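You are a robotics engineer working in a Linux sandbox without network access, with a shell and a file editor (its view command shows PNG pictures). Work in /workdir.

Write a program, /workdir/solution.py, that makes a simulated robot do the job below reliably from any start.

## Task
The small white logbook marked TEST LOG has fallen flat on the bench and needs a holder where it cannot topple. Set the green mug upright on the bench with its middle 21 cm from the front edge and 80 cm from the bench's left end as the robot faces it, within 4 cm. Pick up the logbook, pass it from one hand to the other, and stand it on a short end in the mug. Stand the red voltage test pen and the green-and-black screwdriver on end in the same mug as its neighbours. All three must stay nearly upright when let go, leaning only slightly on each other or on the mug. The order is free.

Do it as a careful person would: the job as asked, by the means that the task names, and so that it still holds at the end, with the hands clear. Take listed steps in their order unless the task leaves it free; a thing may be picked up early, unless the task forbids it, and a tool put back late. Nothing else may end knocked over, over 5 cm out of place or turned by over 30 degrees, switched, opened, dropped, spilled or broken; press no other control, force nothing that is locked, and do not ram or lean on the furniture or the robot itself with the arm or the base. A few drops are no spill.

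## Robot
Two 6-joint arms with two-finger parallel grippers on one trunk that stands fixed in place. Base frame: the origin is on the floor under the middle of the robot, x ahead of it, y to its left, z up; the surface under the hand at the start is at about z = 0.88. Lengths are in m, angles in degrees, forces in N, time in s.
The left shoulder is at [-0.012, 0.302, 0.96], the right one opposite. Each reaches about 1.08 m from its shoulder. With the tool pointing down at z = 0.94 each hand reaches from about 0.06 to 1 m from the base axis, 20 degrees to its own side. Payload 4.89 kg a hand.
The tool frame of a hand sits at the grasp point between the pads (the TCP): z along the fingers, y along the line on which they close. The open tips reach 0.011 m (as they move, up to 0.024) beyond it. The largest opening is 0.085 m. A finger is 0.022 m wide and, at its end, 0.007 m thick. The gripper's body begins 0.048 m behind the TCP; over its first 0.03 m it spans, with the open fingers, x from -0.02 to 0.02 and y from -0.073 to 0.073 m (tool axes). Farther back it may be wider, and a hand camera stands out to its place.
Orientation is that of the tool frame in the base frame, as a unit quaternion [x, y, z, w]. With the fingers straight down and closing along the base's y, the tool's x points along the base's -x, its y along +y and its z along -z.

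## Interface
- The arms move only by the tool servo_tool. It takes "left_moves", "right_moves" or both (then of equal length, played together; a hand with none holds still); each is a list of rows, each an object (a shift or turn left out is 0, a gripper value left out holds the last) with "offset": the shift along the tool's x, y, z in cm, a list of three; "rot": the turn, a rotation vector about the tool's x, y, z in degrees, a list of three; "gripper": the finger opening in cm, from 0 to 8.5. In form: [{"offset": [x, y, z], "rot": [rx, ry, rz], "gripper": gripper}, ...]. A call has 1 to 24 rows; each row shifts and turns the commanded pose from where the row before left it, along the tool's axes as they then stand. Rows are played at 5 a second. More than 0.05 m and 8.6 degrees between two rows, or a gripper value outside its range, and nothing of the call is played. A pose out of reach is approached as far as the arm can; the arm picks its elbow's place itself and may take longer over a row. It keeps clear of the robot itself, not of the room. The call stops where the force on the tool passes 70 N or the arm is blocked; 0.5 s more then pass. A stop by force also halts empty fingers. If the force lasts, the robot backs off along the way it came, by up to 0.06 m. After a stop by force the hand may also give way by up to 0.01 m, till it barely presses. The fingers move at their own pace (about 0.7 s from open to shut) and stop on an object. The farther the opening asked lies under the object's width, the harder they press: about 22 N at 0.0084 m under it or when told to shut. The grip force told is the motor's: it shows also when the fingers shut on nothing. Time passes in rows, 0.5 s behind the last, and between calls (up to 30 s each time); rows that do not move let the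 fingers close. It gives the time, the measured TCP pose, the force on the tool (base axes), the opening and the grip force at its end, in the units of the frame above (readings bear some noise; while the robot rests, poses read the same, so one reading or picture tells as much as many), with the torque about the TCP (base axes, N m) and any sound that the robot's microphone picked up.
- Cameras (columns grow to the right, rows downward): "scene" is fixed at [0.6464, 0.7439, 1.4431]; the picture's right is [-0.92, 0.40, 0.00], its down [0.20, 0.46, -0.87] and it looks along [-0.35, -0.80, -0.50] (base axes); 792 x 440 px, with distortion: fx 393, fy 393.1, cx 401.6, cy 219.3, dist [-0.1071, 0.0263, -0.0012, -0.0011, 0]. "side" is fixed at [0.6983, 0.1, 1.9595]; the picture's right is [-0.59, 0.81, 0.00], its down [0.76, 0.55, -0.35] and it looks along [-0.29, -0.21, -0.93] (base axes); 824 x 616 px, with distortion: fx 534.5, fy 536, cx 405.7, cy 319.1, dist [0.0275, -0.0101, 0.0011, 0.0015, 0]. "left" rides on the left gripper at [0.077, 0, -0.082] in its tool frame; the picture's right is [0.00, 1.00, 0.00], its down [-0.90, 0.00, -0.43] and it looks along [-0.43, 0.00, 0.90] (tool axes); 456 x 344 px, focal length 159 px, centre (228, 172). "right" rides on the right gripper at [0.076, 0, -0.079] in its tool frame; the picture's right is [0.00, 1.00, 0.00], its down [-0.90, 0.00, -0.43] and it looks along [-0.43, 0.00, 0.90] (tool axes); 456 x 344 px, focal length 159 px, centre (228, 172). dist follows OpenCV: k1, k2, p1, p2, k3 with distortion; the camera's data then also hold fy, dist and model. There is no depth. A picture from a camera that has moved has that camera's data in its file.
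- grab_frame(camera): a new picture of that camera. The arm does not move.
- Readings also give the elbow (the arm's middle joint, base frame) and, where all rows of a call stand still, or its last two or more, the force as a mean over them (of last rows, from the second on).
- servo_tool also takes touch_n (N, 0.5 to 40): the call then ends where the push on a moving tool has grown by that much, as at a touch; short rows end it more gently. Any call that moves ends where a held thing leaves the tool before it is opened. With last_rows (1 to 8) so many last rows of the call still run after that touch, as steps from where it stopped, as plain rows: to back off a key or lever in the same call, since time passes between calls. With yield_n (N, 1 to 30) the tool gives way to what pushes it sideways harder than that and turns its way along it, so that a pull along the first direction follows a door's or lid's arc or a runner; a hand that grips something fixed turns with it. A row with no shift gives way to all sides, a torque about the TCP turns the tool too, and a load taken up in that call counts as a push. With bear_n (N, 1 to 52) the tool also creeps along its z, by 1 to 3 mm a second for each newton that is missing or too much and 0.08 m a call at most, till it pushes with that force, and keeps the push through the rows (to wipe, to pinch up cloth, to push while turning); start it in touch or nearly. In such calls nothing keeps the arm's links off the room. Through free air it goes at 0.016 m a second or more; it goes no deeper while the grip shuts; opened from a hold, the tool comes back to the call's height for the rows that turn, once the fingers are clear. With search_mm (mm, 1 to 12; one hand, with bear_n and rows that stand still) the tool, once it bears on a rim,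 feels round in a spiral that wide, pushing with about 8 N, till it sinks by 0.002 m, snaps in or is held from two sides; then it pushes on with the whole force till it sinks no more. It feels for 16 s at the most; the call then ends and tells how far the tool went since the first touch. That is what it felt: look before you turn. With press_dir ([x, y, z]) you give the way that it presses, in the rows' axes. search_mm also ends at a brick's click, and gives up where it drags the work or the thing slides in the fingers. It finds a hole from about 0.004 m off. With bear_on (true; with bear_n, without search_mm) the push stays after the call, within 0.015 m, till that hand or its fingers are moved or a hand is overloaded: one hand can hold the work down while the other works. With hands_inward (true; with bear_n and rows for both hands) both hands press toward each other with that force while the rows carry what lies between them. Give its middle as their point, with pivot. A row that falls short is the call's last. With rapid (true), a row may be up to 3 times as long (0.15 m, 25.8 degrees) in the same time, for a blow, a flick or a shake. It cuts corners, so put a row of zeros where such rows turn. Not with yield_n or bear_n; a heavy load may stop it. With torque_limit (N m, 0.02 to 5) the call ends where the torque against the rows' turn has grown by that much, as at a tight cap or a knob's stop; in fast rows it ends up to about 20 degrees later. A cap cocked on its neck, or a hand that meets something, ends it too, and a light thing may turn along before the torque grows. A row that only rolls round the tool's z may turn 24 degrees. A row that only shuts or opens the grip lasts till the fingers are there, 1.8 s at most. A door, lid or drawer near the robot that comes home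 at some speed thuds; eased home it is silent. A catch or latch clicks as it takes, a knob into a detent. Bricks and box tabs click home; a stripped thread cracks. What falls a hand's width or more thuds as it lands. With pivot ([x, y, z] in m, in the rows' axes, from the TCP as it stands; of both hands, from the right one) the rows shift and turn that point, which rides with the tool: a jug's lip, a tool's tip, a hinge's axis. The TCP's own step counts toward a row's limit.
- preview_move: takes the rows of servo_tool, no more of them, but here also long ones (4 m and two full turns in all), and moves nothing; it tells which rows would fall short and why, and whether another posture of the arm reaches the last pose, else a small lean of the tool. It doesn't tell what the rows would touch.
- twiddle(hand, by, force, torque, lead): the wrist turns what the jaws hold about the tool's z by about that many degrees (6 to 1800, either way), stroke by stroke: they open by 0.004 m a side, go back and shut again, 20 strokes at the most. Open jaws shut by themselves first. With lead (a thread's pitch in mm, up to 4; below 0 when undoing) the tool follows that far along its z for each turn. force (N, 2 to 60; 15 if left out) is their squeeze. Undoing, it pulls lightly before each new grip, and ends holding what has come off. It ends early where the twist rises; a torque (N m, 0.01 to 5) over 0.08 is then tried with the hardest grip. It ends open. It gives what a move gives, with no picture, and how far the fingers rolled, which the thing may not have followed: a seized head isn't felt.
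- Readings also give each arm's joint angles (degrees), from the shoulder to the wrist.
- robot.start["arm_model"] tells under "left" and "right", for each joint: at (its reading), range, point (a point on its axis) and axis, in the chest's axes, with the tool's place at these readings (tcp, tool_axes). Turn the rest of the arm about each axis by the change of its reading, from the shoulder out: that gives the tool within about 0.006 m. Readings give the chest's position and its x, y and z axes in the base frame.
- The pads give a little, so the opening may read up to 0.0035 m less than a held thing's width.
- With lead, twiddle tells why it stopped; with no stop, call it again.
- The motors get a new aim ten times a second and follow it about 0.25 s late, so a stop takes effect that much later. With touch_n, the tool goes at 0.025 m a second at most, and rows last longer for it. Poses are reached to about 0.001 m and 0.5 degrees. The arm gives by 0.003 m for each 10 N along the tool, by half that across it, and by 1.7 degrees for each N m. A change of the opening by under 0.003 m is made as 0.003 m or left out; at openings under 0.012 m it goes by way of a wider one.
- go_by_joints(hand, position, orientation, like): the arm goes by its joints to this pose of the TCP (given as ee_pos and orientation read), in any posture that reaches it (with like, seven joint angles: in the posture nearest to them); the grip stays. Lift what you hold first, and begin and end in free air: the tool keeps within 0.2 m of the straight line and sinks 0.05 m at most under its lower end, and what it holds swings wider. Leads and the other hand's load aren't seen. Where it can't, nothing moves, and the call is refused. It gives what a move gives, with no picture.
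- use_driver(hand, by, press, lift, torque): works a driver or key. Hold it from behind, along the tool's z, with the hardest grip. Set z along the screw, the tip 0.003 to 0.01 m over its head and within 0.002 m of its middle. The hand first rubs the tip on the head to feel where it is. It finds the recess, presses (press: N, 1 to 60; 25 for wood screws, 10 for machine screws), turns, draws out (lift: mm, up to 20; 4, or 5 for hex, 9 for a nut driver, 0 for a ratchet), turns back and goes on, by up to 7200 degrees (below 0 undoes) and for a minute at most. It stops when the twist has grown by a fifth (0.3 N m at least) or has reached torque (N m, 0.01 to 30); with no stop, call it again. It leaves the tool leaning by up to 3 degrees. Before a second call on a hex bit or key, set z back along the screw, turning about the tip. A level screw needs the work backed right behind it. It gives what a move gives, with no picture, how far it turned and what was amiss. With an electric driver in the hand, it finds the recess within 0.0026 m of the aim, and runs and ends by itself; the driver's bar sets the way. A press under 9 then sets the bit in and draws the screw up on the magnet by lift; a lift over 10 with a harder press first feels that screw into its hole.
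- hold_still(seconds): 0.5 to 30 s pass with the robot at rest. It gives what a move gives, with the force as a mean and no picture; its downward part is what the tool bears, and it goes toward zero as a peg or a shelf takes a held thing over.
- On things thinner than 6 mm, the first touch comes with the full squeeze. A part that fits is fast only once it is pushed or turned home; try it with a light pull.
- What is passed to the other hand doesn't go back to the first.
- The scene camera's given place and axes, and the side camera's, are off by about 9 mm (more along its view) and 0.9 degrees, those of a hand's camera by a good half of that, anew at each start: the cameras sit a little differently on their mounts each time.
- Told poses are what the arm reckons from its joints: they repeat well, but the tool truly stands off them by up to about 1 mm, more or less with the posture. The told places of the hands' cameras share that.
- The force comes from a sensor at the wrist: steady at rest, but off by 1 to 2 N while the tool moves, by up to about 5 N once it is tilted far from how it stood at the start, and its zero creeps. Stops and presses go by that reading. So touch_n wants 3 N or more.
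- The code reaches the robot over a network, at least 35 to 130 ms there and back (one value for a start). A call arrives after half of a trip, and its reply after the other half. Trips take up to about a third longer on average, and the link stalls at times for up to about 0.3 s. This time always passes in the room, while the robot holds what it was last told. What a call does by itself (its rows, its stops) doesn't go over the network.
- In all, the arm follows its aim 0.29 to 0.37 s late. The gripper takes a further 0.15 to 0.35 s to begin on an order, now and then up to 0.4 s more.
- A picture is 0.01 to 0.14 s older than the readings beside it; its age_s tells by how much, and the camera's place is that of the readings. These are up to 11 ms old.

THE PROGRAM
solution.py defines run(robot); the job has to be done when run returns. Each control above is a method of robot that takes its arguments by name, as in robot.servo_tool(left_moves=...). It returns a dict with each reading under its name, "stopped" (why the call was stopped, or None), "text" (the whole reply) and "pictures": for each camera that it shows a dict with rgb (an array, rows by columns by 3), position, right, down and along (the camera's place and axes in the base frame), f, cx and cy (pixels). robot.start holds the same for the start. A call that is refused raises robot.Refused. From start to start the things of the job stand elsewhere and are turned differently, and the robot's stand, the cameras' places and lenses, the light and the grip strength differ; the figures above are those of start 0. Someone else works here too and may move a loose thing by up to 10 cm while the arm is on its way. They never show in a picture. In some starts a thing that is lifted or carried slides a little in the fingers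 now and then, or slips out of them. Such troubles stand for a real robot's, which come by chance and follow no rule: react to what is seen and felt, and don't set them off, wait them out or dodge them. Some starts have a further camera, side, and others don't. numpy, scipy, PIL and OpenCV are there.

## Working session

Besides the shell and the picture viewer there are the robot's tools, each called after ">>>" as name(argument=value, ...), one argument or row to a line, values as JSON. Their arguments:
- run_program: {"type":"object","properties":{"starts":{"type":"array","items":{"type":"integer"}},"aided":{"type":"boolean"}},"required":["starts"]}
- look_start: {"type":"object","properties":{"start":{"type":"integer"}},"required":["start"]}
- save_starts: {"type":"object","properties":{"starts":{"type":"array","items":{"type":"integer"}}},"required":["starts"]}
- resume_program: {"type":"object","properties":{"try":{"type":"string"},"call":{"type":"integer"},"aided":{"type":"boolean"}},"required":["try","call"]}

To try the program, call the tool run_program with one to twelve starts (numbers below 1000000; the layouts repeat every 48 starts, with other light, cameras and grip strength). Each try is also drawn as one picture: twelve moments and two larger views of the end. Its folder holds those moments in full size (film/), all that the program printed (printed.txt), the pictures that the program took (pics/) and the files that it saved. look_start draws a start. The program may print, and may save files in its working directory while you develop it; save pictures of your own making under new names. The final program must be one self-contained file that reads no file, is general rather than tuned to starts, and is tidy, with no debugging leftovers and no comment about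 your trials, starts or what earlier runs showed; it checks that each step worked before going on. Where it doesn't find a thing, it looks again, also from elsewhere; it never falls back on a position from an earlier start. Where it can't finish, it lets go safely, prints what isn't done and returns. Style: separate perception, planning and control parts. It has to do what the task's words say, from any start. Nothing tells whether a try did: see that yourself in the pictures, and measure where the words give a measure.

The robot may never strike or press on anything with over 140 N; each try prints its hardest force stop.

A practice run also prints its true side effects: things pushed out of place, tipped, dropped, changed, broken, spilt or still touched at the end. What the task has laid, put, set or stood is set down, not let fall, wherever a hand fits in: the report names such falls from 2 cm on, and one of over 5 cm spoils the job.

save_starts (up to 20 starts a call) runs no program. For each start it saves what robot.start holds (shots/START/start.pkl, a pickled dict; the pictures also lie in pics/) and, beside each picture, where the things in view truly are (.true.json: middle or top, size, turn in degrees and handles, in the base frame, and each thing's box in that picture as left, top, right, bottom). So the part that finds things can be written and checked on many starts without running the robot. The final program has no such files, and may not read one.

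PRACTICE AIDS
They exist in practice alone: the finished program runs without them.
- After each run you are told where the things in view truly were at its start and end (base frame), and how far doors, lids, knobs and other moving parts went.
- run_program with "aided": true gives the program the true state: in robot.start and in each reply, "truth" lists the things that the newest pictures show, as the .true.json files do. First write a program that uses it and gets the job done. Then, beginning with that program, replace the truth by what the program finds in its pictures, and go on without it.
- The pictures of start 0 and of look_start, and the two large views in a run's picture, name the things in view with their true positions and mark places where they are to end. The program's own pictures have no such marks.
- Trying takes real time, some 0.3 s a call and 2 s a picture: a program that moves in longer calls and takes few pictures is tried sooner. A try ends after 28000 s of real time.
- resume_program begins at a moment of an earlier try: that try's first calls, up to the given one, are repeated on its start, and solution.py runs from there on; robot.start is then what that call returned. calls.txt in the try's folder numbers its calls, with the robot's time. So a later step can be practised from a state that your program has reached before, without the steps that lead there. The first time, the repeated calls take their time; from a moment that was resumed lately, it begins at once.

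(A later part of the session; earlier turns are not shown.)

```bash
cd /workdir; cat src/a_head.py; cat dev/fake.py dev/wrap.py
```

```text
"""Stand the logbook, the test pen and the screwdriver in the green mug.

The mug is carried to its place by the rim. Each long thing is taken near its
top with the fingers slanted by 45 degrees, so that a quarter turn of the wrist
stands it on end. The logbook changes hands on its way and goes against the back
wall of the mug; the pen and the screwdriver go into the two corners before it.

Parts: shapes and geometry, perception, planning, control, the job.
Lengths are in metres, angles in degrees, poses are 4 x 4 matrices in the base frame.
"""
import collections
import functools
import itertools
from dataclasses import dataclass

import cv2
import numpy as np
from scipy.optimize import least_squares
from scipy.spatial import ConvexHull, cKDTree
from scipy.spatial.distance import cdist
from scipy.spatial.transform import Rotation

BENCH_Z = 0.88
GOAL_FROM_FRONT = 0.21
GOAL_FROM_LEFT = 0.80
UP = np.array([0.0, 0.0, 1.0])
SIDES = {"left": 1.0, "right": -1.0}


class Setback(Exception):
    """A step did not work out; it may be tried again."""


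class Dropped(Setback):
    """A held thing has left the fingers at about the given pose."""

    def __init__(self, shape, frame):
        super().__init__(f"the {shape.name} has slipped out of the fingers")
        self.shape, self.frame = shape, frame


# =============================================================================
# Geometry and shapes
# =============================================================================

def heading(yaw):
    return np.array([np.cos(np.radians(yaw)), np.sin(np.radians(yaw)), 0.0])


def wrapped(angle):
    return (angle + 180.0) % 360.0 - 180.0


def turn(vector):
    """Rotation matrix of a rotation vector in degrees."""
    return Rotation.from_rotvec(vector, degrees=True).as_matrix()


def turn_vector(rotation):
    return Rotation.from_matrix(rotation).as_rotvec(degrees=True)


def axes(yaw, pitch=0.0):
    """Axes with z down and x along the heading, then z pitched up toward the heading."""
    ahead = heading(yaw)
    cos, sin = np.cos(np.radians(pitch)), np.sin(np.radians(pitch))
    x, z = cos * ahead + sin * UP, sin * ahead - cos * UP
    return np.column_stack([x, np.cross(z, x), z])


def pose(position=(0.0, 0.0, 0.0), rotation=None):
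    result = np.eye(4)
    result[:3, 3] = position
    if rotation is not None:
        result[:3, :3] = rotation
    return result


def apply(frame, points):
    return np.asarray(points) @ frame[:3, :3].T + frame[:3, 3]


def shifted(frame, shift):
    return pose(frame[:3, 3] + shift, frame[:3, :3])


def yaw_of(frame):
    """The yaw of `axes`, read from the y axis."""
    return np.degrees(np.arctan2(frame[0, 1], -frame[1, 1]))


def level_distance(one, other):
    return np.linalg.norm(one[:2] - other[:2])


def lean_of(frame):
    """How far a thing is from standing on its foot."""
    return np.degrees(np.arccos(np.clip(-frame[2, 2], -1.0, 1.0)))


def ring(radius, height, count=24):
    angles = np.linspace(0.0, 2.0 * np.pi, count, endpoint=False)
    return np.column_stack([radius * np.cos(angles), radius * np.sin(angles), np.full(count, -height)])


def lathed(*profile, count=24):
    """Corners of a round body, from (height, radius) pairs."""
    return np.vstack([ring(radius, height, count) for height, radius in profile])


def block(thickness, width, low, high, bevel):
    """Corners of a box with bevelled edges."""
    half = np.array([thickness, width, high - low]) / 2.0
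    signs = np.array(list(itertools.product((-1.0, 1.0), repeat=3)))
    corners = np.vstack([signs * (half - bevel * (1.0 - face)) for face in np.eye(3)])
    return corners - [0.0, 0.0, (low + high) / 2.0]


def box(x_span, y_span, z_span):
    return np.array(list(itertools.product(x_span, y_span, z_span)))


class Part:
    """A convex piece of a thing. One without a paint is not looked for in pictures."""

    def __init__(self, paint, corners):
        self.paint = paint
        self.corners = corners
        self.planes = np.unique(ConvexHull(corners).equations.round(7), axis=0)

    def filling(self, step):
        """Points spread through the piece."""
        spans = zip(self.corners.min(axis=0), self.corners.max(axis=0))
        points = box(*(np.linspace(low, high, int((high - low) / step) + 2) for low, high in spans))
        return points[(points @ self.planes[:, :3].T + self.planes[:, 3]).max(axis=1) < step / 4.0]


@dataclass(frozen=True, eq=False)
class Shape:
    """A thing's own frame sits in its foot, with z pointing out of the foot.

    Standing, its axes are axes(yaw); lying, they are axes(yaw, 90). Heights count from the foot.
    """
    name: str
    parts: tuple
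    length: float = 0.0
    width: float = 0.0
    thickness: float = 0.0
    balance: float = 0.0       # height at which it is carried level
    hold: float = 0.0          # height at which it is held to be stood up
    hold_width: float = 0.0
    marks: tuple = ()          # (paint, from, to, width) of the patches seen on it as it lies
    stem: tuple = ()           # the heights between which it is a thin rod

    def points(self):
        return np.vstack([part.filling(0.011) for part in self.parts])

    def point(self, frame, height):
        return apply(frame, [0.0, 0.0, -height])

    def middle(self, frame):
        return self.point(frame, self.length / 2.0)

    def lying(self, middle, yaw, lift=0.0):
        level = np.array([middle[0], middle[1], BENCH_Z + self.thickness / 2.0 + lift])
        return pose(level + self.length / 2.0 * heading(yaw), axes(yaw, 90.0))


MUG_RADIUS = 0.039
MUG_WALL = 0.0045
MUG_HEIGHT = 0.095
MUG_FLOOR = 0.007
MUG_DEPTH = MUG_HEIGHT - MUG_FLOOR
MUG_HANDLE = np.array([[0.046, 0.0, -0.081], [0.057, 0.0, -0.079], [0.067, 0.0, -0.070], [0.072, 0.0, -0.056],
                       [0.068, 0.0, -0.041], [0.058, 0.0, -0.031], [0.046, 0.0, -0.026]])

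MUG = Shape("mug", (
    Part("green", lathed((0.0, 0.033), (0.002, 0.036), (0.007, 0.0373), (0.089, MUG_RADIUS), count=40)),
    Part(None, lathed((0.0895, 0.0405), (0.092, 0.0405))),
    Part("lining", lathed((0.0945, 0.0377), (0.0955, 0.0377), count=40)),
    Part(None, np.vstack([MUG_HANDLE + [0.004, side, 0.0] for side in (-0.006, 0.006)])),
), length=MUG_HEIGHT, width=2.0 * MUG_RADIUS, thickness=2.0 * MUG_RADIUS, hold_width=0.006)

LOGBOOK = Shape("logbook", (
    Part("pale", block(0.012, 0.060, 0.0, 0.140, 0.0005)),
), length=0.140, width=0.060, thickness=0.012, balance=0.070, hold=0.117, hold_width=0.060,
    marks=(("pale", 0.003, 0.137, 0.054),))

PEN = Shape("test pen", (
    Part("red", block(0.016, 0.020, 0.030, 0.135, 0.002)),
    Part(None, lathed((0.0, 0.0045), (0.030, 0.0045), count=8)),
), length=0.135, width=0.020, thickness=0.016, balance=0.078, hold=0.117, hold_width=0.020,
    marks=(("red", 0.032, 0.133, 0.016),), stem=(0.005, 0.025))

SCREWDRIVER = Shape("screwdriver", (
    Part("green", lathed((0.0, 0.005), (0.002, 0.0095), (0.006, 0.013), (0.012, 0.015), (0.017, 0.0153))),
    Part("dark", lathed((0.017, 0.0153), (0.052, 0.0155), (0.066, 0.0143), (0.079, 0.0118))),
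    Part("green", lathed((0.079, 0.0115), (0.096, 0.012), (0.101, 0.010), (0.104, 0.006))),
    Part(None, lathed((0.104, 0.003), (0.204, 0.003), count=8)),
), length=0.204, width=0.031, thickness=0.031, balance=0.058, hold=0.126, hold_width=0.006,
    marks=(("green", 0.002, 0.016, 0.020), ("dark", 0.020, 0.076, 0.022), ("green", 0.082, 0.102, 0.018)),
    stem=(0.115, 0.19))

LONG_THINGS = (LOGBOOK, PEN, SCREWDRIVER)      # in the order in which they go into the mug
THINGS = (MUG, *LONG_THINGS)

FULL_OPENING = 0.085
FINGER_HALF_WIDTH = 0.011
CAMERA_PLACE = np.array([0.077, 0.0, -0.081])


def mug_pose(place, handle_yaw):
    return pose([place[0], place[1], BENCH_Z], axes(handle_yaw))


def reversed_end(shape, frame):
    """The pose with the same painted outline and the other end as the foot."""
    ends = np.concatenate([part.corners[:, 2] for part in shape.parts if part.paint])
    middle = pose([0.0, 0.0, (ends.min() + ends.max()) / 2.0])
    return frame @ middle @ pose(rotation=turn([180.0, 0.0, 0.0])) @ np.linalg.inv(middle)


def displacement(shape, before, after):
    """How far any part of a thing is at one pose from where it is at the other."""
    return np.linalg.norm(apply(after, shape.points) - apply(before, shape.points), axis=1).max()


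def tip_reach(opening):
    """How far the fingertips stand beyond the TCP; they swing on links as they open."""
    return np.sqrt(0.0575 ** 2 - (opening / 2.0 - 0.0055) ** 2) - 0.0326


@functools.cache
def gripper(millimetres):
    """The hand's shape in its tool frame at an opening."""
    inner, tip = millimetres / 2000.0, tip_reach(millimetres / 1000.0)
    pad, link = (-FINGER_HALF_WIDTH, FINGER_HALF_WIDTH), (-0.0195, 0.0195)
    finger = np.vstack([box(pad, (inner, inner + 0.007), [tip]), box(pad, (inner, inner + 0.019), [tip - 0.038])])
    knuckle = np.vstack([box(link, (inner + 0.004, inner + 0.028), [tip - 0.040]),
                         box(link, (0.008, max(0.064, inner + 0.03)), [-0.085])])
    palm = np.vstack([box((-0.02, 0.02), (-0.03, 0.03), [-0.050]), lathed((0.075, 0.039), (0.142, 0.040), count=12)])
    camera = np.vstack([CAMERA_PLACE + box((-0.018, 0.022), (-0.025, 0.025), (-0.035, 0.004)),
                        box([0.03], (-0.02, 0.02), [-0.14])])
    pieces = [corners * [1.0, side, 1.0] for corners in (finger, knuckle) for side in (-1.0, 1.0)] + [palm, camera]
    return Shape("gripper", tuple(Part(None, corners) for corners in pieces))


"""kinematic stand-in: python3 dev/fake.py first last [jitter seed]"""
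from common import *
from scipy.spatial.transform import Rotation as R
import os,types
S=load()
if not os.path.exists('dev/clutter.npy'):
    log=pickle.load(open(f'runs/005_start1/log.pkl','rb'));V={}
    for h,s in(('left',1),('right',-1)):
        V[h]=[S.View(r['pictures'][h],np.zeros(6)) for c,r,l in log if c==h];m=S.calibrate_mount(V[h][3:8],(.54,s*.18))
        for v in V[h]:v.set_mount(m)
    sv=V['left'][:3]+V['right'][:3];b=S.find_bench(sv);th={s:S.find(s,sv,b) for s in(S.MUG,*S.LONG_THINGS)};C=S.Clutter(b)
    C.carve(V['left'][1:8]+V['right'][1:8],th)
    np.save('dev/clutter.npy',C.points()-b.corner)
CL=np.load('dev/clutter.npy')
def truth(st):
    T={}
    for f in glob.glob(f'shots/{st}/pics/*.true.json'):
        d=json.load(open(f));d=d if isinstance(d,list) else d.get('things',d)
        for t in d:T[t['name']]=t
    b=S.Bench(np.array(T['repair bench top']['top'])+[-.38,.9,0],0.);th={}
    for sh in(S.MUG,*S.LONG_THINGS):
        t=T[TN[sh.name]]
        th[sh]=S.mug_pose(np.array(t['centre'])-0.019*S.heading(t['yaw']),t['yaw']) if sh is S.MUG else sh.lying(t['centre'],t['yaw']+(180 if sh is S.SCREWDRIVER else 0))
    return b,th
class Fake:
    Refused=KeyError
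    def __init__(s,st):
        s.start=pickle.load(open(f'shots/{st}/start.pkl','rb'));s.r=dict(s.start);s.rows=0;s.calls=0
    def servo_tool(s,touch_n=None,**kw):
        (k,rows),=kw.items();h=k[:-6];assert len(rows)<=24;s.calls+=1
        hand=[x for x in s.job.hands if x.name==h][0]
        T=hand.pose;r=dict(s.r,stopped=None)
        for row in rows:
            o=np.array(row.get('offset',[0,0,0]))/100;w=row.get('rot',[0,0,0]);assert np.linalg.norm(o)<.05 and np.linalg.norm(w)<8.6
            T=T@S.pose(o,S.turn(w));s.rows+=1
            if 'gripper' in row:
                g=row['gripper']/100;assert 0<=g<=.085
                if g==0:g=sys._getframe(2).f_locals['width']
                r[h+'_gripper_width']=g
            if touch_n and hand.load and hand.load is not S.MUG and S.lean_of(T@hand.grip)<20 and (T@hand.grip)[2,3]<0.887: r['stopped']='touch';break
        r[h+'_ee_pos']=T[:3,3];r[h+'_orientation']=R.from_matrix(T[:3,:3]).as_quat();s.r=r;return r
def trial(st,seed=None):
    b,th=truth(st);notes=[]
    if seed is not None:
        rng=np.random.default_rng(seed*100+st)
        for sh in th:
            for _ in range(200):
                d=S.heading(rng.uniform(0,360))*rng.uniform(.04,.1);c=sh.point(th[sh],0 if sh is S.MUG else sh.balance)
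                f=S.pose(c+d)@S.pose(rotation=S.turn([0,0,rng.uniform(-180,180)]))@S.pose(-c)@th[sh];P=S.apply(f,sh.points)
                O=np.vstack([CL+b.corner]+[S.apply(th[o],o.points) for o in th if o is not sh])
                if S.cKDTree(O).query(P)[0].min()>.02 and .03<b.depth(c+d)<.4: th[sh]=f;break
    F=Fake(st);J=S.Job(F);F.job=J;true=dict(th)
    S.Hand.look=lambda h:types.SimpleNamespace(set_mount=lambda m:0)
    S.find_bench=lambda v:b;S.calibrate_mount=lambda v,s:np.zeros(7)
    S.find=lambda sh,v,b,g=():true[sh];S.fit_mug=lambda v,g,o=():S.Fit(g,1,99);S.fit_held=S.fit_standing=lambda s,v,g,o:S.Fit(g,1)
    S.Clutter.carve=lambda *a:0;S.Clutter.points=lambda c,below=9:CL[CL[:,2]<below+.005]+b.corner
    pd=J.put_down
    def put(hand,frame): sh=hand.load;pd(hand,frame);true[sh]=frame
    J.put_down=put
    tk=J.take
    def take(sh,g):
        h=tk(sh,g)
        if h: notes.append(f"{sh.name[:3]}:{h.name[0]}{90-np.degrees(np.arccos(np.clip(h.grip[2,2],-1,1))):.0f}")
        return h
    J.take=take
    S.print=lambda *a:notes.append(' '.join(a));t0=time.time()
    J.work()
    print(st,'calls',F.calls,'rows',F.rows,f'cpu {time.time()-t0:.1f}',' '.join(notes),flush=True)
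if __name__=='__main__':
    for st in range(int(sys.argv[1]),int(sys.argv[2])):trial(st,int(sys.argv[3]) if len(sys.argv)>3 else None)


# ---- development wrapper
import pickle as _pk, time as _tm, traceback as _tb, sys as _sys
_TN={'mug':'mug','logbook':'fire test logbook','test pen':'voltage test pen','screwdriver':'cross screwdriver'}
class _Spy:
    def __init__(s,r): s.r=r;s.start=r.start;s.Refused=r.Refused;s.log=[];s.truth={};s.n=0;s.t=0;s.note(r.start)
    def note(s,rep):
        for t in rep.get('truth',[]) or []:
            if t['name'] in _TN.values() or 'pen switch' in t['name']: s.truth[t['name']]=dict(t,n=s.n)
    def __getattr__(s,name):
        def call(**kw):
            rep=getattr(s.r,name)(**kw);s.n+=1;s.note(rep);s.t=rep.get('time',s.t)
            keep={k:v for k,v in rep.items() if k not in('pictures','truth','text')}
            keep['truth']=[t for t in rep.get('truth',[]) or [] if t['name'] in _TN.values() or 'pen switch' in t['name']]
            keep['pictures']={c:dict(p,rgb=cv2.imencode('.png',p['rgb'])[1]) for c,p in (rep.get('pictures') or {}).items()}
            s.log.append((name,kw,keep))
            f=_sys._getframe(1);names=[]
            while f is not None and len(names)<8: names.append(f.f_code.co_name);f=f.f_back
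            names=[n for n in names if n not in('servo','_play','follow','<genexpr>','try_travel','<listcomp>','attempt','work','inner','run','_run','<module>')]
            if name=='servo_tool':
                h='left' if 'left_moves' in kw else 'right'
                _out.append(f"{s.n} t{s.t:.0f} {h[0].upper()} {'<'.join(names[:3])} {np.round(rep[h+'_ee_pos'],3).tolist()} w{rep[h+'_gripper_width']*1e3:.1f} F{np.round(rep[h+'_wrist_force'],1).tolist()} {(rep['stopped'] or '')[:130]}")
            else: _out.append(f"{s.n} {name} {kw} {'<'.join(names[:3])}")
            return rep
        return call
_out=[]
def _say(*a):
    t=' '.join(str(x) for x in a);_out.append('   '+t);_print(t)
_print=print
print=_say
def _err(spy,shape,frame):
    t=spy.truth.get(_TN[shape.name])
    if t is None or frame is None: return ''
    if shape is MUG: e=frame[:2,3]-(np.array(t['centre'])-0.019*heading(t['yaw']))[:2]
    else: e=shape.middle(frame)-t['centre']
    return f"err {np.round(e*1e3,1).tolist()} true tilt {t.get('tilt')} yaw {t.get('yaw')} age {spy.n-t['n']}"
_run=run
def run(robot):
    spy=_Spy(robot);g=globals();saved={}
    def hook(name,describe):
        f=saved[name]=g[name]
        def inner(*a,**k):
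            t0=_tm.process_time();r=f(*a,**k);_out.append(f"     {name} {describe(a,r)} cpu {_tm.process_time()-t0:.1f}");return r
        g[name]=inner
    hook('find',lambda a,r:f"{a[0].name} {None if r is None else _err(spy,a[0],r)}")
    hook('fit_held',lambda a,r:f"{a[0].name} sup {r.support:.2f} lean {lean_of(r.frame):.1f} change {np.round((np.linalg.inv(a[2])@r.frame)[:3,3]*1e3,1).tolist()} {np.round(turn_vector(a[2][:3,:3].T@r.frame[:3,:3]),1).tolist()} {_err(spy,a[0],r.frame)}")
    hook('fit_standing',lambda a,r:f"{a[0].name} sup {r.support:.2f} lean {lean_of(r.frame):.1f} {_err(spy,a[0],r.frame)}")
    hook('calibrate_mount',lambda a,r:None if r is None else np.round(r*[1e3,1e3,1e3,1,1,1,1e3],1).tolist())
    m=Job.measure_mug
    def mm(self,views,held=()):
        f=fit_mug(views,self.scene.things[MUG],[*held,*self.scene.besides(MUG)]);_out.append(f"     measure_mug sup {f.support:.2f} {_err(spy,MUG,f.frame)}");return m(self,views,held)
    Job.measure_mug=mm
    try: _run(spy)
    except Exception: _say(_tb.format_exc()[-900:])
    finally:
        g.update(saved);Job.measure_mug=m
        open('trace.txt','w').write('\n'.join(_out)+'\n');_out.clear()
        st={k:v for k,v in robot.start.items() if k!='pictures'}
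        _pk.dump((st,spy.log),open('log.pkl','wb'))
        _print('calls',spy.n,'time',spy.t)
```

```bash
cd /workdir; cat src/b_perception.py
```

```text
# =============================================================================
# Perception
# =============================================================================

def ramp(value, low, high):
    return np.clip((value - low) / (high - low), 0.0, 1.0)


class Grid:
    """A level raster: rows run along x, columns along y."""

    def __init__(self, x_span, y_span, step):
        self.origin = np.array([x_span[0], y_span[0]])
        self.step = step
        self.shape = (round((x_span[1] - x_span[0]) / step), round((y_span[1] - y_span[0]) / step))

    def place(self, cells):
        return self.origin + self.step * np.asarray(cells)


class View:
    """A hand camera's picture, with its geometry and its paints told apart against the bench's colour."""

    def __init__(self, picture, mount, grippers=()):
        self.grippers = list(grippers)
        self.rgb = picture["rgb"].astype(np.float32)
        self.told_position = np.array(picture["position"], dtype=float)
        told = np.column_stack([picture["right"], picture["down"], picture["along"]])
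        self.told_axes = Rotation.from_matrix(told).as_matrix()
        self.lens = np.array([[picture["f"], 0.0, picture["cx"] - 0.5],
                              [0.0, picture["f"], picture["cy"] - 0.5], [0.0, 0.0, 1.0]])
        self.set_mount(mount)
        self._sort_paints()

    def set_mount(self, mount):
        """Correct the told pose by a shift and a turn in the camera's own axes, and by the arm's error in height."""
        self.position = self.told_position + self.told_axes @ mount[:3] + mount[6] * UP
        self.axes = self.told_axes @ turn(mount[3:6])

    def project(self, points):
        rays = (points - self.position) @ self.axes @ self.lens.T
        return rays[..., :2] / np.maximum(rays[..., 2:], 1e-3)

    def leeway(self, point):
        """By how many pixels an edge at a point may be off, through blur and the errors of the camera's pose."""
        return 1.0 + 0.0012 * self.lens[0, 0] / max(np.linalg.norm(point - self.position), 0.05)

    def rays(self, pixels):
        return np.column_stack([pixels, np.ones(len(pixels))]) @ np.linalg.inv(self.lens).T @ self.axes.T

    def on_level(self, pixels, z):
        rays = self.rays(pixels)
        return self.position + rays * (z - self.position[2]) / rays[:, 2:]

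    def shows(self, pixels, border=1):
        height, width = self.rgb.shape[:2]
        return np.all((pixels >= border) & (pixels <= [width - 1 - border, height - 1 - border]), axis=-1)

    @staticmethod
    def read(image, pixels):
        """The image's values at an array of pixels of one or two dimensions."""
        table = np.atleast_2d(pixels[..., 0]), np.atleast_2d(pixels[..., 1])
        values = cv2.remap(image, *(half.astype(np.float32) for half in table), cv2.INTER_LINEAR)
        return values.reshape(pixels.shape[:-1] + image.shape[2:])

    def from_above(self, image, grid, z=BENCH_Z):
        """The image as it falls on a level plane; zero where the camera does not see."""
        corner = np.append(grid.origin, z) - self.position
        to_pixels = self.lens @ self.axes.T @ np.column_stack([[0.0, grid.step, 0.0], [grid.step, 0.0, 0.0], corner])
        flat = cv2.warpPerspective(image.astype(np.float32), to_pixels, grid.shape[::-1],
                                   flags=cv2.INTER_LINEAR | cv2.WARP_INVERSE_MAP)
        rows, columns = np.ogrid[:grid.shape[0], :grid.shape[1]]
        flat[to_pixels[2] @ [0, 0, 1] + to_pixels[2, 0] * columns + to_pixels[2, 1] * rows < 0.02] = 0.0
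        return flat

    def _bench_colour(self, smooth):
        """The usual colour of the bright pixels that look at the bench within the arms' reach."""
        pixels = np.mgrid[0:smooth.shape[1]:6, 0:smooth.shape[0]:6].reshape(2, -1).T
        spots = self.on_level(pixels, BENCH_Z)
        near = (self.rays(pixels)[:, 2] < 0.0) & (np.abs(spots[:, 0] - 0.55) < 0.15) & (np.abs(spots[:, 1]) < 0.7)
        colours = smooth[pixels[:, 1], pixels[:, 0]]
        colours = colours[near] if near.sum() > 50 else colours
        colours = colours[colours.sum(axis=1) >= 0.75 * np.percentile(colours.sum(axis=1), 75)]
        warmth = colours[:, 0] / (colours[:, 1] + 1.0)
        return np.median(colours[warmth <= np.percentile(warmth, 30) + 0.03], axis=0)

    def _sort_paints(self):
        smooth = cv2.GaussianBlur(self.rgb, (0, 0), 0.8)
        bench = self._bench_colour(smooth)
        ratio = np.log((smooth + 10.0) / (bench + 10.0))
        red, blue, light = ratio[..., 0] - ratio[..., 1], ratio[..., 2] - ratio[..., 1], ratio.mean(axis=2)
        self.tone = (smooth / bench).astype(np.float32)
        green = ramp(-red, 0.05, 0.14) * ramp(-blue, 0.06, 0.16)
        warm = ramp(red + 0.2 * blue, 0.012, 0.032) * ramp(-red, -0.22, -0.15)
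        paints = {
            "green": green,
            "red": ramp(red, 0.22, 0.42) * ramp(blue, -0.45, -0.3),
            "dark": ramp(-light, 0.45, 0.7) * ramp(red, -0.08, -0.02) * ramp(-red, -0.3, -0.2),
            "pale": warm * ramp(light, -0.85, -0.65),
            "lining": ramp(red - 0.2 * blue, 0.008, 0.03) * ramp(-red, -0.3, -0.2) * ramp(light, -1.5, -1.2),
        }
        self.paint = {name: image.astype(np.float32) for name, image in paints.items()}
        self.bare = self._bare_bench(red, blue, light)

    @staticmethod
    def _bare_bench(red, blue, light):
        """Pixels that show the empty bench top, its shadows and small stains included."""
        shade = np.minimum(light, 0.0)
        other = (np.abs(red + 0.02 * shade) > 0.036 - 0.02 * shade) | (blue > 0.05) | (blue < -0.06 + 0.2 * shade)
        other |= (light < -0.55) | (light > 0.2)
        other = cv2.morphologyEx(other.astype(np.uint8), cv2.MORPH_CLOSE, np.ones((3, 3), np.uint8))
        _, labels, stats, _ = cv2.connectedComponentsWithStats(other)
        large = stats[:, cv2.CC_STAT_AREA] > 70
        large[0] = False
        return ~large[labels]


# ----------------------------------------------------------------------------- camera mounts

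def bench_texture(view, grid):
    """Stains and scratches of the bare bench seen from above, and where they are valid."""
    inner = cv2.erode(view.bare.astype(np.uint8), np.ones((7, 7), np.uint8), borderValue=0)
    valid = (view.from_above(inner, grid) > 0.99).astype(np.float32)
    grey = view.from_above(np.log(view.rgb.mean(axis=2) + 10.0), grid) * valid
    fine, coarse = (cv2.GaussianBlur(grey, (0, 0), blur) / (cv2.GaussianBlur(valid, (0, 0), blur) + 1e-6)
                    for blur in (1.2, 5.0))
    return (fine - coarse) * valid, valid.astype(np.uint8)


def peak_offset(before, top, after):
    """Where the parabola through three samples peaks, relative to the middle one."""
    return np.clip(0.5 * (after - before) / np.maximum(2.0 * top - before - after, 1e-9), -1.0, 1.0)


def match_bench_marks(views, grid, reach, half=12):
    """Rows of (first view, second view, pixel in the first, pixel in the second)."""
    textures, valids = zip(*(bench_texture(view, grid) for view in views))
    valids = [cv2.erode(valid, np.ones((2 * half - 5, 2 * half - 5), np.uint8)) for valid in valids]
    wide = half + reach
    matches = []
    for first, texture in enumerate(textures):
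        mask = np.pad(valids[first][wide:-wide, wide:-wide], wide)
        marks = cv2.goodFeaturesToTrack(texture, 40, 0.01, 15, mask=mask, blockSize=13)
        for column, row in ([] if marks is None else marks.reshape(-1, 2).astype(int)):
            patch = texture[row - half:row + half + 1, column - half:column + half + 1]
            for second, other in enumerate(textures):
                if second == first or not valids[second][row, column]:
                    continue
                area = other[row - wide:row + wide + 1, column - wide:column + wide + 1]
                score = cv2.matchTemplate(area, patch, cv2.TM_CCOEFF_NORMED)
                _, top, _, (j, i) = cv2.minMaxLoc(score)
                if top < 0.7 or min(i, j) == 0 or max(i, j) == 2 * reach:
                    continue
                found = (row + i - reach + peak_offset(*score[i - 1:i + 2, j]),
                         column + j - reach + peak_offset(*score[i, j - 1:j + 2]))
                matches.append([first, second, *views[first].project(np.append(grid.place((row, column)), BENCH_Z)),
                                *views[second].project(np.append(grid.place(found), BENCH_Z))])
    return np.array(matches).reshape(-1, 6)


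def tamed(misses):
    """Residuals whose squares grow only slowly, so that stray ones do not drag a fit."""
    return np.sign(misses) * np.sqrt(np.log1p(misses ** 2))


def calibrate_mount(views, spot):
    """How a camera sits on its hand, from views of the bench about a spot; None if they share too few marks."""
    grid = Grid((spot[0] - 0.25, spot[0] + 0.27), (spot[1] - 0.45, spot[1] + 0.45), 0.001)
    spread = np.array([0.005, 0.005, 0.01, 0.6, 0.6, 0.6, 0.001])

    def misses(values, matches):
        gaps, distances = np.zeros((len(matches), 3)), np.zeros(len(matches))
        for index, view in enumerate(views):
            view.set_mount(values * spread)
            for end, sign in enumerate((1.0, -1.0)):
                rows = matches[:, end] == index
                marks = view.on_level(matches[rows, 2 + 2 * end:4 + 2 * end], BENCH_Z)
                gaps[rows] += sign * marks
                distances[rows] += np.linalg.norm(marks - view.position, axis=1)
        return (gaps[:, :2] / (0.001 * distances[:, None])).ravel()

    values = np.zeros(7)
    for reach in (24, 10, 6):
        for view in views:
            view.set_mount(values * spread)
        matches = match_bench_marks(views, grid, reach)
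        if len(matches) < 100:
            return None
        slack = reach / 6.0
        values = least_squares(lambda trial: np.append(tamed(misses(trial, matches) / slack), trial), values).x
    return values * spread if np.median(np.abs(misses(values, matches))) < 1.5 else None


# ----------------------------------------------------------------------------- the bench

@dataclass
class Bench:
    corner: np.ndarray      # the front left corner
    yaw: float              # heading from the front edge toward the back

    def spot(self, from_front, from_left, height=0.0):
        return self.corner + from_front * heading(self.yaw) + from_left * heading(self.yaw - 90.0) + height * UP

    def depth(self, points):
        return (points - self.corner) @ heading(self.yaw)


def find_bench(views):
    """The bench's front edge and left end, or None if the views do not show both."""
    grid = Grid((0.15, 0.65), (-0.6, 1.3), 0.002)
    bare = np.max([view.from_above(view.bare, grid) for view in views], axis=0) > 0.5
    seen = np.max([view.from_above(np.ones_like(view.bare), grid) for view in views], axis=0) > 0.5
    bare = cv2.morphologyEx(bare.astype(np.uint8), cv2.MORPH_OPEN, np.ones((9, 9), np.uint8))
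    count, labels, stats, _ = cv2.connectedComponentsWithStats(bare, connectivity=4)
    if count < 2:
        return None
    top = labels == 1 + np.argmax(stats[1:, cv2.CC_STAT_AREA])
    columns = np.flatnonzero(top.any(axis=0))
    front = grid.place(np.column_stack([top[:, columns].argmax(axis=0) - 0.5, columns]))
    line = least_squares(lambda p: p[0] + p[1] * front[:, 1] - front[:, 0], [np.median(front[:, 0]), 0.0],
                         loss="cauchy", f_scale=0.004)
    if (np.abs(line.fun) < 0.008).sum() * grid.step < 0.6:
        return None
    yaw = -np.degrees(np.arctan(line.x[1]))
    origin = np.array([line.x[0], 0.0, BENCH_Z])
    rows = np.flatnonzero(top.any(axis=1))
    ends = np.column_stack([rows, grid.shape[1] - top[rows, ::-1].argmax(axis=1)])
    depth = (grid.place(ends) - origin[:2]) @ heading(yaw)[:2]
    ends = ends[(depth > 0.01) & (depth < 0.12)]
    if len(ends) < 20 or seen[ends[:, 0], np.minimum(ends[:, 1] + 15, grid.shape[1] - 1)].mean() < 0.5:
        return None
    left = np.percentile((grid.place(ends) - origin[:2]) @ heading(yaw + 90.0)[:2], 75)
    return Bench(origin + left * heading(yaw + 90.0), yaw)


def outline_mask(view, shape, frame):
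    """The pixels that a thing covers, with a rim for its shadow and its thin ends."""
    mask = np.zeros(view.bare.shape, np.uint8)
    for part in shape.parts:
        points = apply(frame, part.corners)
        if ((points - view.position) @ view.axes[:, 2]).min() > 0.03:
            cv2.fillConvexPoly(mask, cv2.convexHull(view.project(points).round().astype(np.int32)), 1)
    return cv2.dilate(mask, np.ones((7, 7), np.uint8)) > 0


class Clutter:
    """Space above the bench that no view has shown to be empty, the things of the job left out."""

    LEVELS = np.arange(0.0, 0.13, 0.01)
    DEPTH = 0.5

    def __init__(self, bench):
        left = bench.corner[1]
        self.grid = Grid((bench.corner[0] + 0.015, bench.corner[0] + self.DEPTH), (left - 1.8, left), 0.005)
        self.free = np.zeros((len(self.LEVELS), *self.grid.shape), bool)

    def carve(self, views, things):
        for view in views:
            empty = np.any([view.bare, *(outline_mask(view, *thing) for thing in things.items())], axis=0)
            empty = cv2.morphologyEx(empty.astype(np.uint8), cv2.MORPH_OPEN, np.ones((11, 11), np.uint8))
            for layer, level in zip(self.free, self.LEVELS):
                layer |= view.from_above(empty, self.grid, BENCH_Z + level) > 0.9

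    def points(self, below=np.inf):
        """The unseen cells that hang together with the bench, the overhangs of round bodies included."""
        solid = ~self.free[self.LEVELS < below]
        for level in range(1, len(solid)):
            under = solid[level - 1].astype(np.uint8)
            solid[level] &= (cv2.dilate(under, np.ones((5, 5), np.uint8)) if level < 3 else under) > 0
        cells = np.argwhere(solid)
        return np.column_stack([self.grid.place(cells[:, 1:]), BENCH_Z + 0.005 + self.LEVELS[cells[:, 0]]])


# ----------------------------------------------------------------------------- fitting shapes

def hidden_by(part, frame, eye, points):
    """Which points the part hides from the eye."""
    inverse = np.linalg.inv(frame)
    eye, points = apply(inverse, eye), apply(inverse, points)
    start = part.planes[:, :3] @ eye + part.planes[:, 3] + 0.0004
    slope = (points - eye) @ part.planes[:, :3].T
    crossing = -start / np.where(np.abs(slope) < 1e-12, 1e-12, slope)
    enter = np.where(slope < 0.0, crossing, 0.0).max(axis=1)
    leave = np.where(slope < 0.0, 1.0, crossing).min(axis=1)
    return (enter > 0.0) & (enter < np.minimum(leave, 0.995))


def in_sight(view, points, things, own_part=None):
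    """Which points the view shows, past the grippers and the given (shape, pose) pairs."""
    visible = view.shows(view.project(points), border=4)
    for shape, frame in [*things, *view.grippers]:
        for part in shape.parts:
            if part is not own_part:
                visible &= ~hidden_by(part, frame, view.position, points)
< truncated lines 297-302 >
...part.corners)
    if ((corners - view.position) @ view.axes[:, 2]).min() < 0.02:
        return np.zeros((0, 3)), np.zeros((0, 2))
    pixels = view.project(corners)
    loop = cv2.convexHull(pixels.astype(np.float32), returnPoints=False).ravel()
    following = np.roll(loop, -1)
    sides = pixels[following] - pixels[loop]
    lengths = np.maximum(np.linalg.norm(sides, axis=1), 1e-9)
    ends = np.cumsum(lengths)
    along = np.linspace(0.0, ends[-1], int(np.clip(ends[-1] / spacing, 8, 200)), endpoint=False)
    side = np.searchsorted(ends, along, side="right")
    share = (1.0 - (ends[side] - along) / lengths[side])[:, None]
    points = (1.0 - share) * part.corners[loop[side]] + share * part.corners[following[side]]
    normals = sides[side, ::-1] * [1.0, -1.0] / lengths[side, None]
    visible = in_sight(view, apply(frame, points), things, part)
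    return points[visible], normals[visible]


def find_edges(view, paint, pixels, normals, reach):
    """How far along each normal the paint ends, and whether it clearly does."""
    steps = np.arange(-reach - 2.0, reach + 2.1, 0.5)
    lines = pixels[:, None] + steps[:, None] * normals[:, None]
    tone, member = view.read(view.tone, lines), view.read(view.paint[paint], lines)
    change = (tone[:, 5:-3] - tone[:, 3:-5])
    grey = change.mean(axis=2, keepdims=True)
    contrast = np.sqrt(grey[..., 0] ** 2 + 4.0 * ((change - grey) ** 2).sum(axis=2))
    border = np.maximum(member[:, :-8], member[:, 1:-7]) * (1.0 - np.minimum(member[:, 8:], member[:, 7:-1]))
    peaks = (contrast[:, 1:-1] >= contrast[:, :-2]) & (contrast[:, 1:-1] >= contrast[:, 2:])
    offsets = steps[5:-5]
    score = peaks * border[:, 1:-1] * np.sqrt(ramp(contrast[:, 1:-1], 0.01, 0.08))
    best = (score * (1.0 - 0.3 * (offsets / reach) ** 2)).argmax(axis=1)
    rows = np.arange(len(pixels))
    refined = offsets[best] + 0.5 * peak_offset(*(contrast[rows, best + k] for k in range(3)))
    return refined, score[rows, best] > 0.25


@dataclass
class Fit:
    frame: np.ndarray
    support: float = 0.0     # the share of the visible outline that was found where it should be
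    seen: int = 0            # how many points of the outline were visible


def fit_shape(shape, views, guess, spread, about=0.0, others=(), reaches=(10, 6, 3, 3)):
    """Move a shape until its outline meets the edges in the views.

    `spread` is how far it may be from the guess: shifts along and turns about its own
    axes, the turns taken at the height `about`. `others` are (shape, pose) pairs that may hide it.
    """
    spread = np.asarray(spread, dtype=float)
    pivot = pose([0.0, 0.0, -about])

    def placed(values):
        change = values * spread
        return guess @ pivot @ pose(change[:3], turn(change[3:])) @ np.linalg.inv(pivot)

    def misses(values, edges):
        frame = placed(values)
        return np.concatenate([(np.einsum("ij,ij->i", view.project(apply(frame, points)), normals) - wanted) / leeway
                               for view, points, normals, wanted, leeway in edges])

    values, support = np.zeros(6), 0.0
    for reach in reaches:
        frame = placed(values)
        edges, looked = [], 0
        for view, part in itertools.product(views, [part for part in shape.parts if part.paint]):
            points, normals = outline_samples(view, part, frame, [*others, (shape, frame)])
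            if len(points):
                outline = apply(frame, points)
                pixels, leeway = view.project(outline), view.leeway(outline.mean(axis=0))
                offsets, clear = find_edges(view, part.paint, pixels, normals, max(reach, round(1.5 * leeway)))
                wanted = np.einsum("ij,ij->i", pixels, normals) + offsets
                edges.append((view, points[clear], normals[clear], wanted[clear], leeway))
                looked += len(points)
        if sum(len(edge[1]) for edge in edges) < 8:
            return Fit(frame)
        slack = max(0.5, reach / 6.0)
        values = least_squares(lambda trial: np.append(0.5 * tamed(misses(trial, edges) / slack), trial),
                               values, max_nfev=12).x
        support = (np.abs(misses(values, edges)) < 1.0).sum() / looked
    return Fit(placed(values), support, looked)


# ----------------------------------------------------------------------------- finding things

def lying_template(shape, yaw, step):
    """Per paint, a kernel that sums to one where the thing lies about the kernel's middle."""
    size = int((shape.length / 2.0 + 0.03) / step)
    cells = np.mgrid[-size:size + 1, -size:size + 1].transpose(1, 2, 0) * step
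    height = shape.length / 2.0 - cells @ heading(yaw)[:2]
    across = np.abs(cells @ heading(yaw + 90.0)[:2])

    def patch(low, high, width):
        return ((height >= low) & (height <= high) & (across <= width / 2.0)).astype(np.float32)

    low, high = shape.marks[0][1], shape.marks[-1][2]
    around = patch(low - 0.024, high + 0.024, shape.width + 0.04) - patch(low - 0.012, high + 0.012, shape.width + 0.018)
    kernels = {paint: -around / around.sum() for paint, *_ in shape.marks}
    for paint, *extent in shape.marks:
        inside = patch(*extent)
        kernels[paint] = kernels[paint] + inside / inside.sum() / len(shape.marks)
    return kernels


def lying_candidates(shape, view, bench, count=3):
    """Poses at which the thing may lie flat on the bench, the likeliest first."""
    left = bench.corner[1]
    grid = Grid((bench.corner[0] - 0.06, bench.corner[0] + 0.56),
                (max(view.position[1] - 0.6, left - 1.8), min(view.position[1] + 0.6, left)), 0.004)
    maps = {paint: view.from_above(view.paint[paint], grid, BENCH_Z + 0.7 * shape.thickness)
            for paint, *_ in shape.marks}
    yaws = np.arange(0.0, 360.0 if len(shape.marks) > 1 else 180.0, 7.5)
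    scores = np.array([sum(cv2.filter2D(maps[paint], -1, kernel, borderType=cv2.BORDER_CONSTANT)
                           for paint, kernel in lying_template(shape, yaw, grid.step).items()) for yaw in yaws])
    best = scores.max(axis=0)
    candidates = []
    while len(candidates) < count and best.max() > 0.35:
        row, column = np.unravel_index(best.argmax(), best.shape)
        candidates.append(shape.lying(grid.place((row, column)), yaws[scores[:, row, column].argmax()]))
        best[max(row - 12, 0):row + 13, max(column - 12, 0):column + 13] = 0.0
    return candidates


def likeness(shape, view, frame, bench):
    """From 0 to 1: the lying thing is in sight, has its paints all along and has the bare bench around it."""
    def share(image, points):
        points = apply(frame, points)
        seen = in_sight(view, points, []) & (bench.depth(points) > 0.005)
        return view.read(image, view.project(points))[seen].mean() if seen.any() else 1.0, seen.mean()

    any_paint = np.max([view.paint[paint] for paint, *_ in shape.marks], axis=0)
    stretches = [(paint, box([0.0], np.array([-0.3, 0.3]) * width, -heights)) for paint, low, high, width in shape.marks
                 for heights in np.array_split(np.arange(low, high, 0.002), round((high - low) / 0.012))]
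    painted, seen = np.transpose([share(any_paint, points) for _, points in stretches])
    own_paint = np.mean([share(view.paint[paint], points)[0] for paint, points in stretches])
    low, high, side = shape.marks[0][1], shape.marks[-1][2], shape.width / 2.0 + 0.016
    bare, bottom = view.bare.astype(np.float32), -shape.thickness / 2.0
    beside, _ = share(bare, box([bottom], (-side, side), -np.linspace(low, high, 12)))
    beyond, _ = share(bare, box([bottom], np.linspace(-side, side, 8), (0.02 - low, -0.02 - high)))
    return (ramp(painted.min(), 0.1, 0.45) * ramp(own_paint, 0.3, 0.65) * ramp(seen.mean(), 0.3, 0.7)
            * ramp(beside, 0.2, 0.6) * ramp(beyond, 0.1, 0.45))


def stem_evidence(shape, view, frame):
    """Above zero if the view shows the thing's stem where the pose has it, below zero if it shows none there."""
    if not shape.stem:
        return 0.0
    points = apply(frame, box([0.0], np.arange(-0.016, 0.0165, 0.001), -np.linspace(*shape.stem, 12)))
    if in_sight(view, points, []).mean() < 0.8:
        return 0.0
    tone = view.read(view.tone, view.project(points)).reshape(-1, 12, 3)
    middle, sides = tone[11:-11], np.stack([tone[:4].mean(axis=0), tone[-4:].mean(axis=0)])
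    if shape is PEN:
        whiter = middle.min(axis=2).max(axis=0) - sides.min(axis=2).max(axis=0)
        return np.clip(np.median(whiter) - 0.06, -0.1, 0.1)
    different = np.linalg.norm(middle - sides.mean(axis=0), axis=2).max(axis=0)
    return np.clip(np.median(different) - 0.16, -0.1, 0.1)


def fit_lying(shape, views, guess, others=(), reaches=(10, 6, 3, 3)):
    return fit_shape(shape, views, guess, [0.0005, 0.02, 0.02, 20.0, 0.05, 0.05], shape.balance, others, reaches)


def find_lying(shape, views, bench, guesses=()):
    """The best supported pose of a thing lying flat on the bench, or None."""
    def score(view, fit, frame):
        expected = fit.seen > 30 and any(displacement(shape, known, frame) < 0.012 for known in guesses)
        return (fit.support * max(likeness(shape, view, frame, bench), 0.8 * expected)
                + 1.5 * stem_evidence(shape, view, frame))

    def agrees(one, other):
        apart = np.linalg.norm(shape.point(one, shape.balance) - shape.point(other, shape.balance))
        return apart < 0.03 and (not shape.stem or one[:3, 2] @ other[:3, 2] > 0.0)

    found = []
    for view in views:
        for guess in [*guesses, *lying_candidates(shape, view, bench)]:
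            fit = fit_lying(shape, [view], guess, reaches=(8, 4, 3))
            if 0.0 < bench.depth(shape.point(fit.frame, shape.balance)) < Clutter.DEPTH:
                frames = [fit.frame, reversed_end(shape, fit.frame)] if shape is PEN else [fit.frame]
                found += [Fit(frame, score(view, fit, frame)) for frame in frames]
    found = [fit for fit in found if fit.support > 0.55]
    if not found:
        return None
    best = max(found, key=lambda one: one.support + 0.3 * sum(other.support for other in found
                                                              if agrees(one.frame, other.frame)))
    return fit_lying(shape, views, best.frame, reaches=(5, 3, 3)).frame


def mug_candidates(view, bench, count=3):
    """Poses at which the mug may stand: a green wall under a mouth that is not green."""
    grid = Grid((bench.corner[0], bench.corner[0] + 0.5), (view.position[1] - 0.55, view.position[1] + 0.55), 0.006)
    feet = grid.place(np.argwhere(np.ones(grid.shape)))
    feet = np.column_stack([feet, np.full(len(feet), BENCH_Z)])
    toward = (view.position - feet) * [1.0, 1.0, 0.0]
    toward /= np.maximum(np.linalg.norm(toward, axis=1, keepdims=True), 1e-6)
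    across = np.cross(UP, toward)

    def mean_paint(paint, offsets):
        offsets = np.array(offsets)
        points = feet[:, None] + offsets[:, :1] * toward[:, None] + offsets[:, 1:2] * across[:, None] + offsets[:, 2:] * UP
        return view.read(view.paint[paint], view.project(points)).mean(axis=1)

    wall = [[*MUG_RADIUS * heading(angle)[:2], height] for angle in (-40, -20, 0, 20, 40) for height in (0.015, 0.045, 0.075)]
    mouth = [[*0.024 * heading(angle)[:2], MUG_HEIGHT] for angle in range(0, 360, 45)]
    beside = [[0.0, side * 0.052, height] for side in (-1, 1) for height in (0.01, 0.05, 0.09)]
    score = mean_paint("green", wall) * (0.5 + 0.5 * mean_paint("lining", mouth)) - 0.7 * mean_paint("green", beside)
    places = []
    while len(places) < count and score.max() > 0.35:
        places.append(feet[score.argmax()])
        score[np.linalg.norm(feet - places[-1], axis=1) < 0.06] = 0.0
    return [mug_pose(place, 0.0) for place in places]


def fit_mug(views, guess, others=(), reaches=(10, 6, 3, 3)):
    fit = fit_shape(MUG, views, guess, [0.02, 0.02, 0.001, 0.02, 0.02, 0.0], others=others, reaches=reaches)
    return Fit(mug_pose(fit.frame[:3, 3], yaw_of(guess)), fit.support, fit.seen)


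def find_handle(views, place):
    """The heading of the mug's handle: the one whose visible arc is green."""
    yaws = np.arange(0.0, 360.0, 5.0)
    points = np.vstack([apply(mug_pose(place, yaw), MUG_HANDLE) for yaw in yaws])
    score = np.zeros(len(points))
    for view in views:
        pixels = view.project(points)
        beyond = view.position + 3.0 * (points - view.position)
        clear = view.shows(pixels) & ~hidden_by(MUG.parts[0], mug_pose(place, 0.0), view.position, beyond)
        green, bare = view.read(view.paint["green"], pixels), view.read(view.bare.astype(np.float32), pixels)
        score += clear * (green - 0.5 * bare)
    score = score.reshape(len(yaws), -1).sum(axis=1)
    return yaws[np.argmax(score + np.roll(score, 1) + np.roll(score, -1))]


def find_mug(views, bench, guesses=()):
    """The best supported pose of the mug standing on the bench, or None."""
    fits = [fit_mug([view], guess, reaches=(8, 4, 3))
            for view in views for guess in [*guesses, *mug_candidates(view, bench)]]
    best = max((fit for fit in fits if fit.seen > 30), key=lambda fit: fit.support, default=None)
    if best is None or best.support < 0.5:
        return None
    place = fit_mug(views, best.frame, reaches=(4, 3)).frame[:3, 3]
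    unmoved = [guess for guess in guesses if np.linalg.norm(guess[:3, 3] - place) < 0.012]
    return mug_pose(place, yaw_of(unmoved[0]) if unmoved else find_handle(views, place))


def find(shape, views, bench, guesses=()):
    """Where a thing is on the bench, or None. The guesses are tried besides what the pictures suggest."""
    return find_mug(views, bench, guesses) if shape is MUG else find_lying(shape, views, bench, guesses)


def fit_held(shape, views, guess, others):
    """A held thing's pose: between the pads it can slide along its length and swing about their axis."""
    pivot = pose([0.0, 0.0, -shape.hold])
    starts = [guess @ pivot @ pose([0.0, 0.0, slide], turn([0.0, swing, 0.0])) @ np.linalg.inv(pivot)
              for slide, swing in ((0.0, 0.0), (0.0, -9.0), (0.0, 9.0), (0.012, 0.0), (0.0, -20.0), (0.0, 20.0))]
    best = Fit(guess)
    for start in starts:
        fit = fit_shape(shape, views, start, [0.002, 0.0007, 0.008, 0.8, 6.0, 0.8], shape.hold, others)
        best = max(best, fit, key=lambda one: one.support)
        if best.support > 0.7:
            break
    return best


def fit_standing(shape, views, guess, others):
    """The pose of a thing that stands on its foot, from the part of it that shows."""
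    leans = [(0.0, 0.0), *((size * heading(way))[:2] for size in (9.0, 20.0) for way in range(0, 360, 45))]
    best = Fit(guess)
    for lean in leans:
        start = guess @ pose(rotation=turn([*lean, 0.0]))
        fit = fit_shape(shape, views, start, [0.003, 0.003, 0.001, 5.0, 5.0, 8.0], 0.0, others, reaches=(6, 3, 3))
        best = max(best, fit, key=lambda one: one.support)
        if best.support > 0.6:
            break
    return best
```

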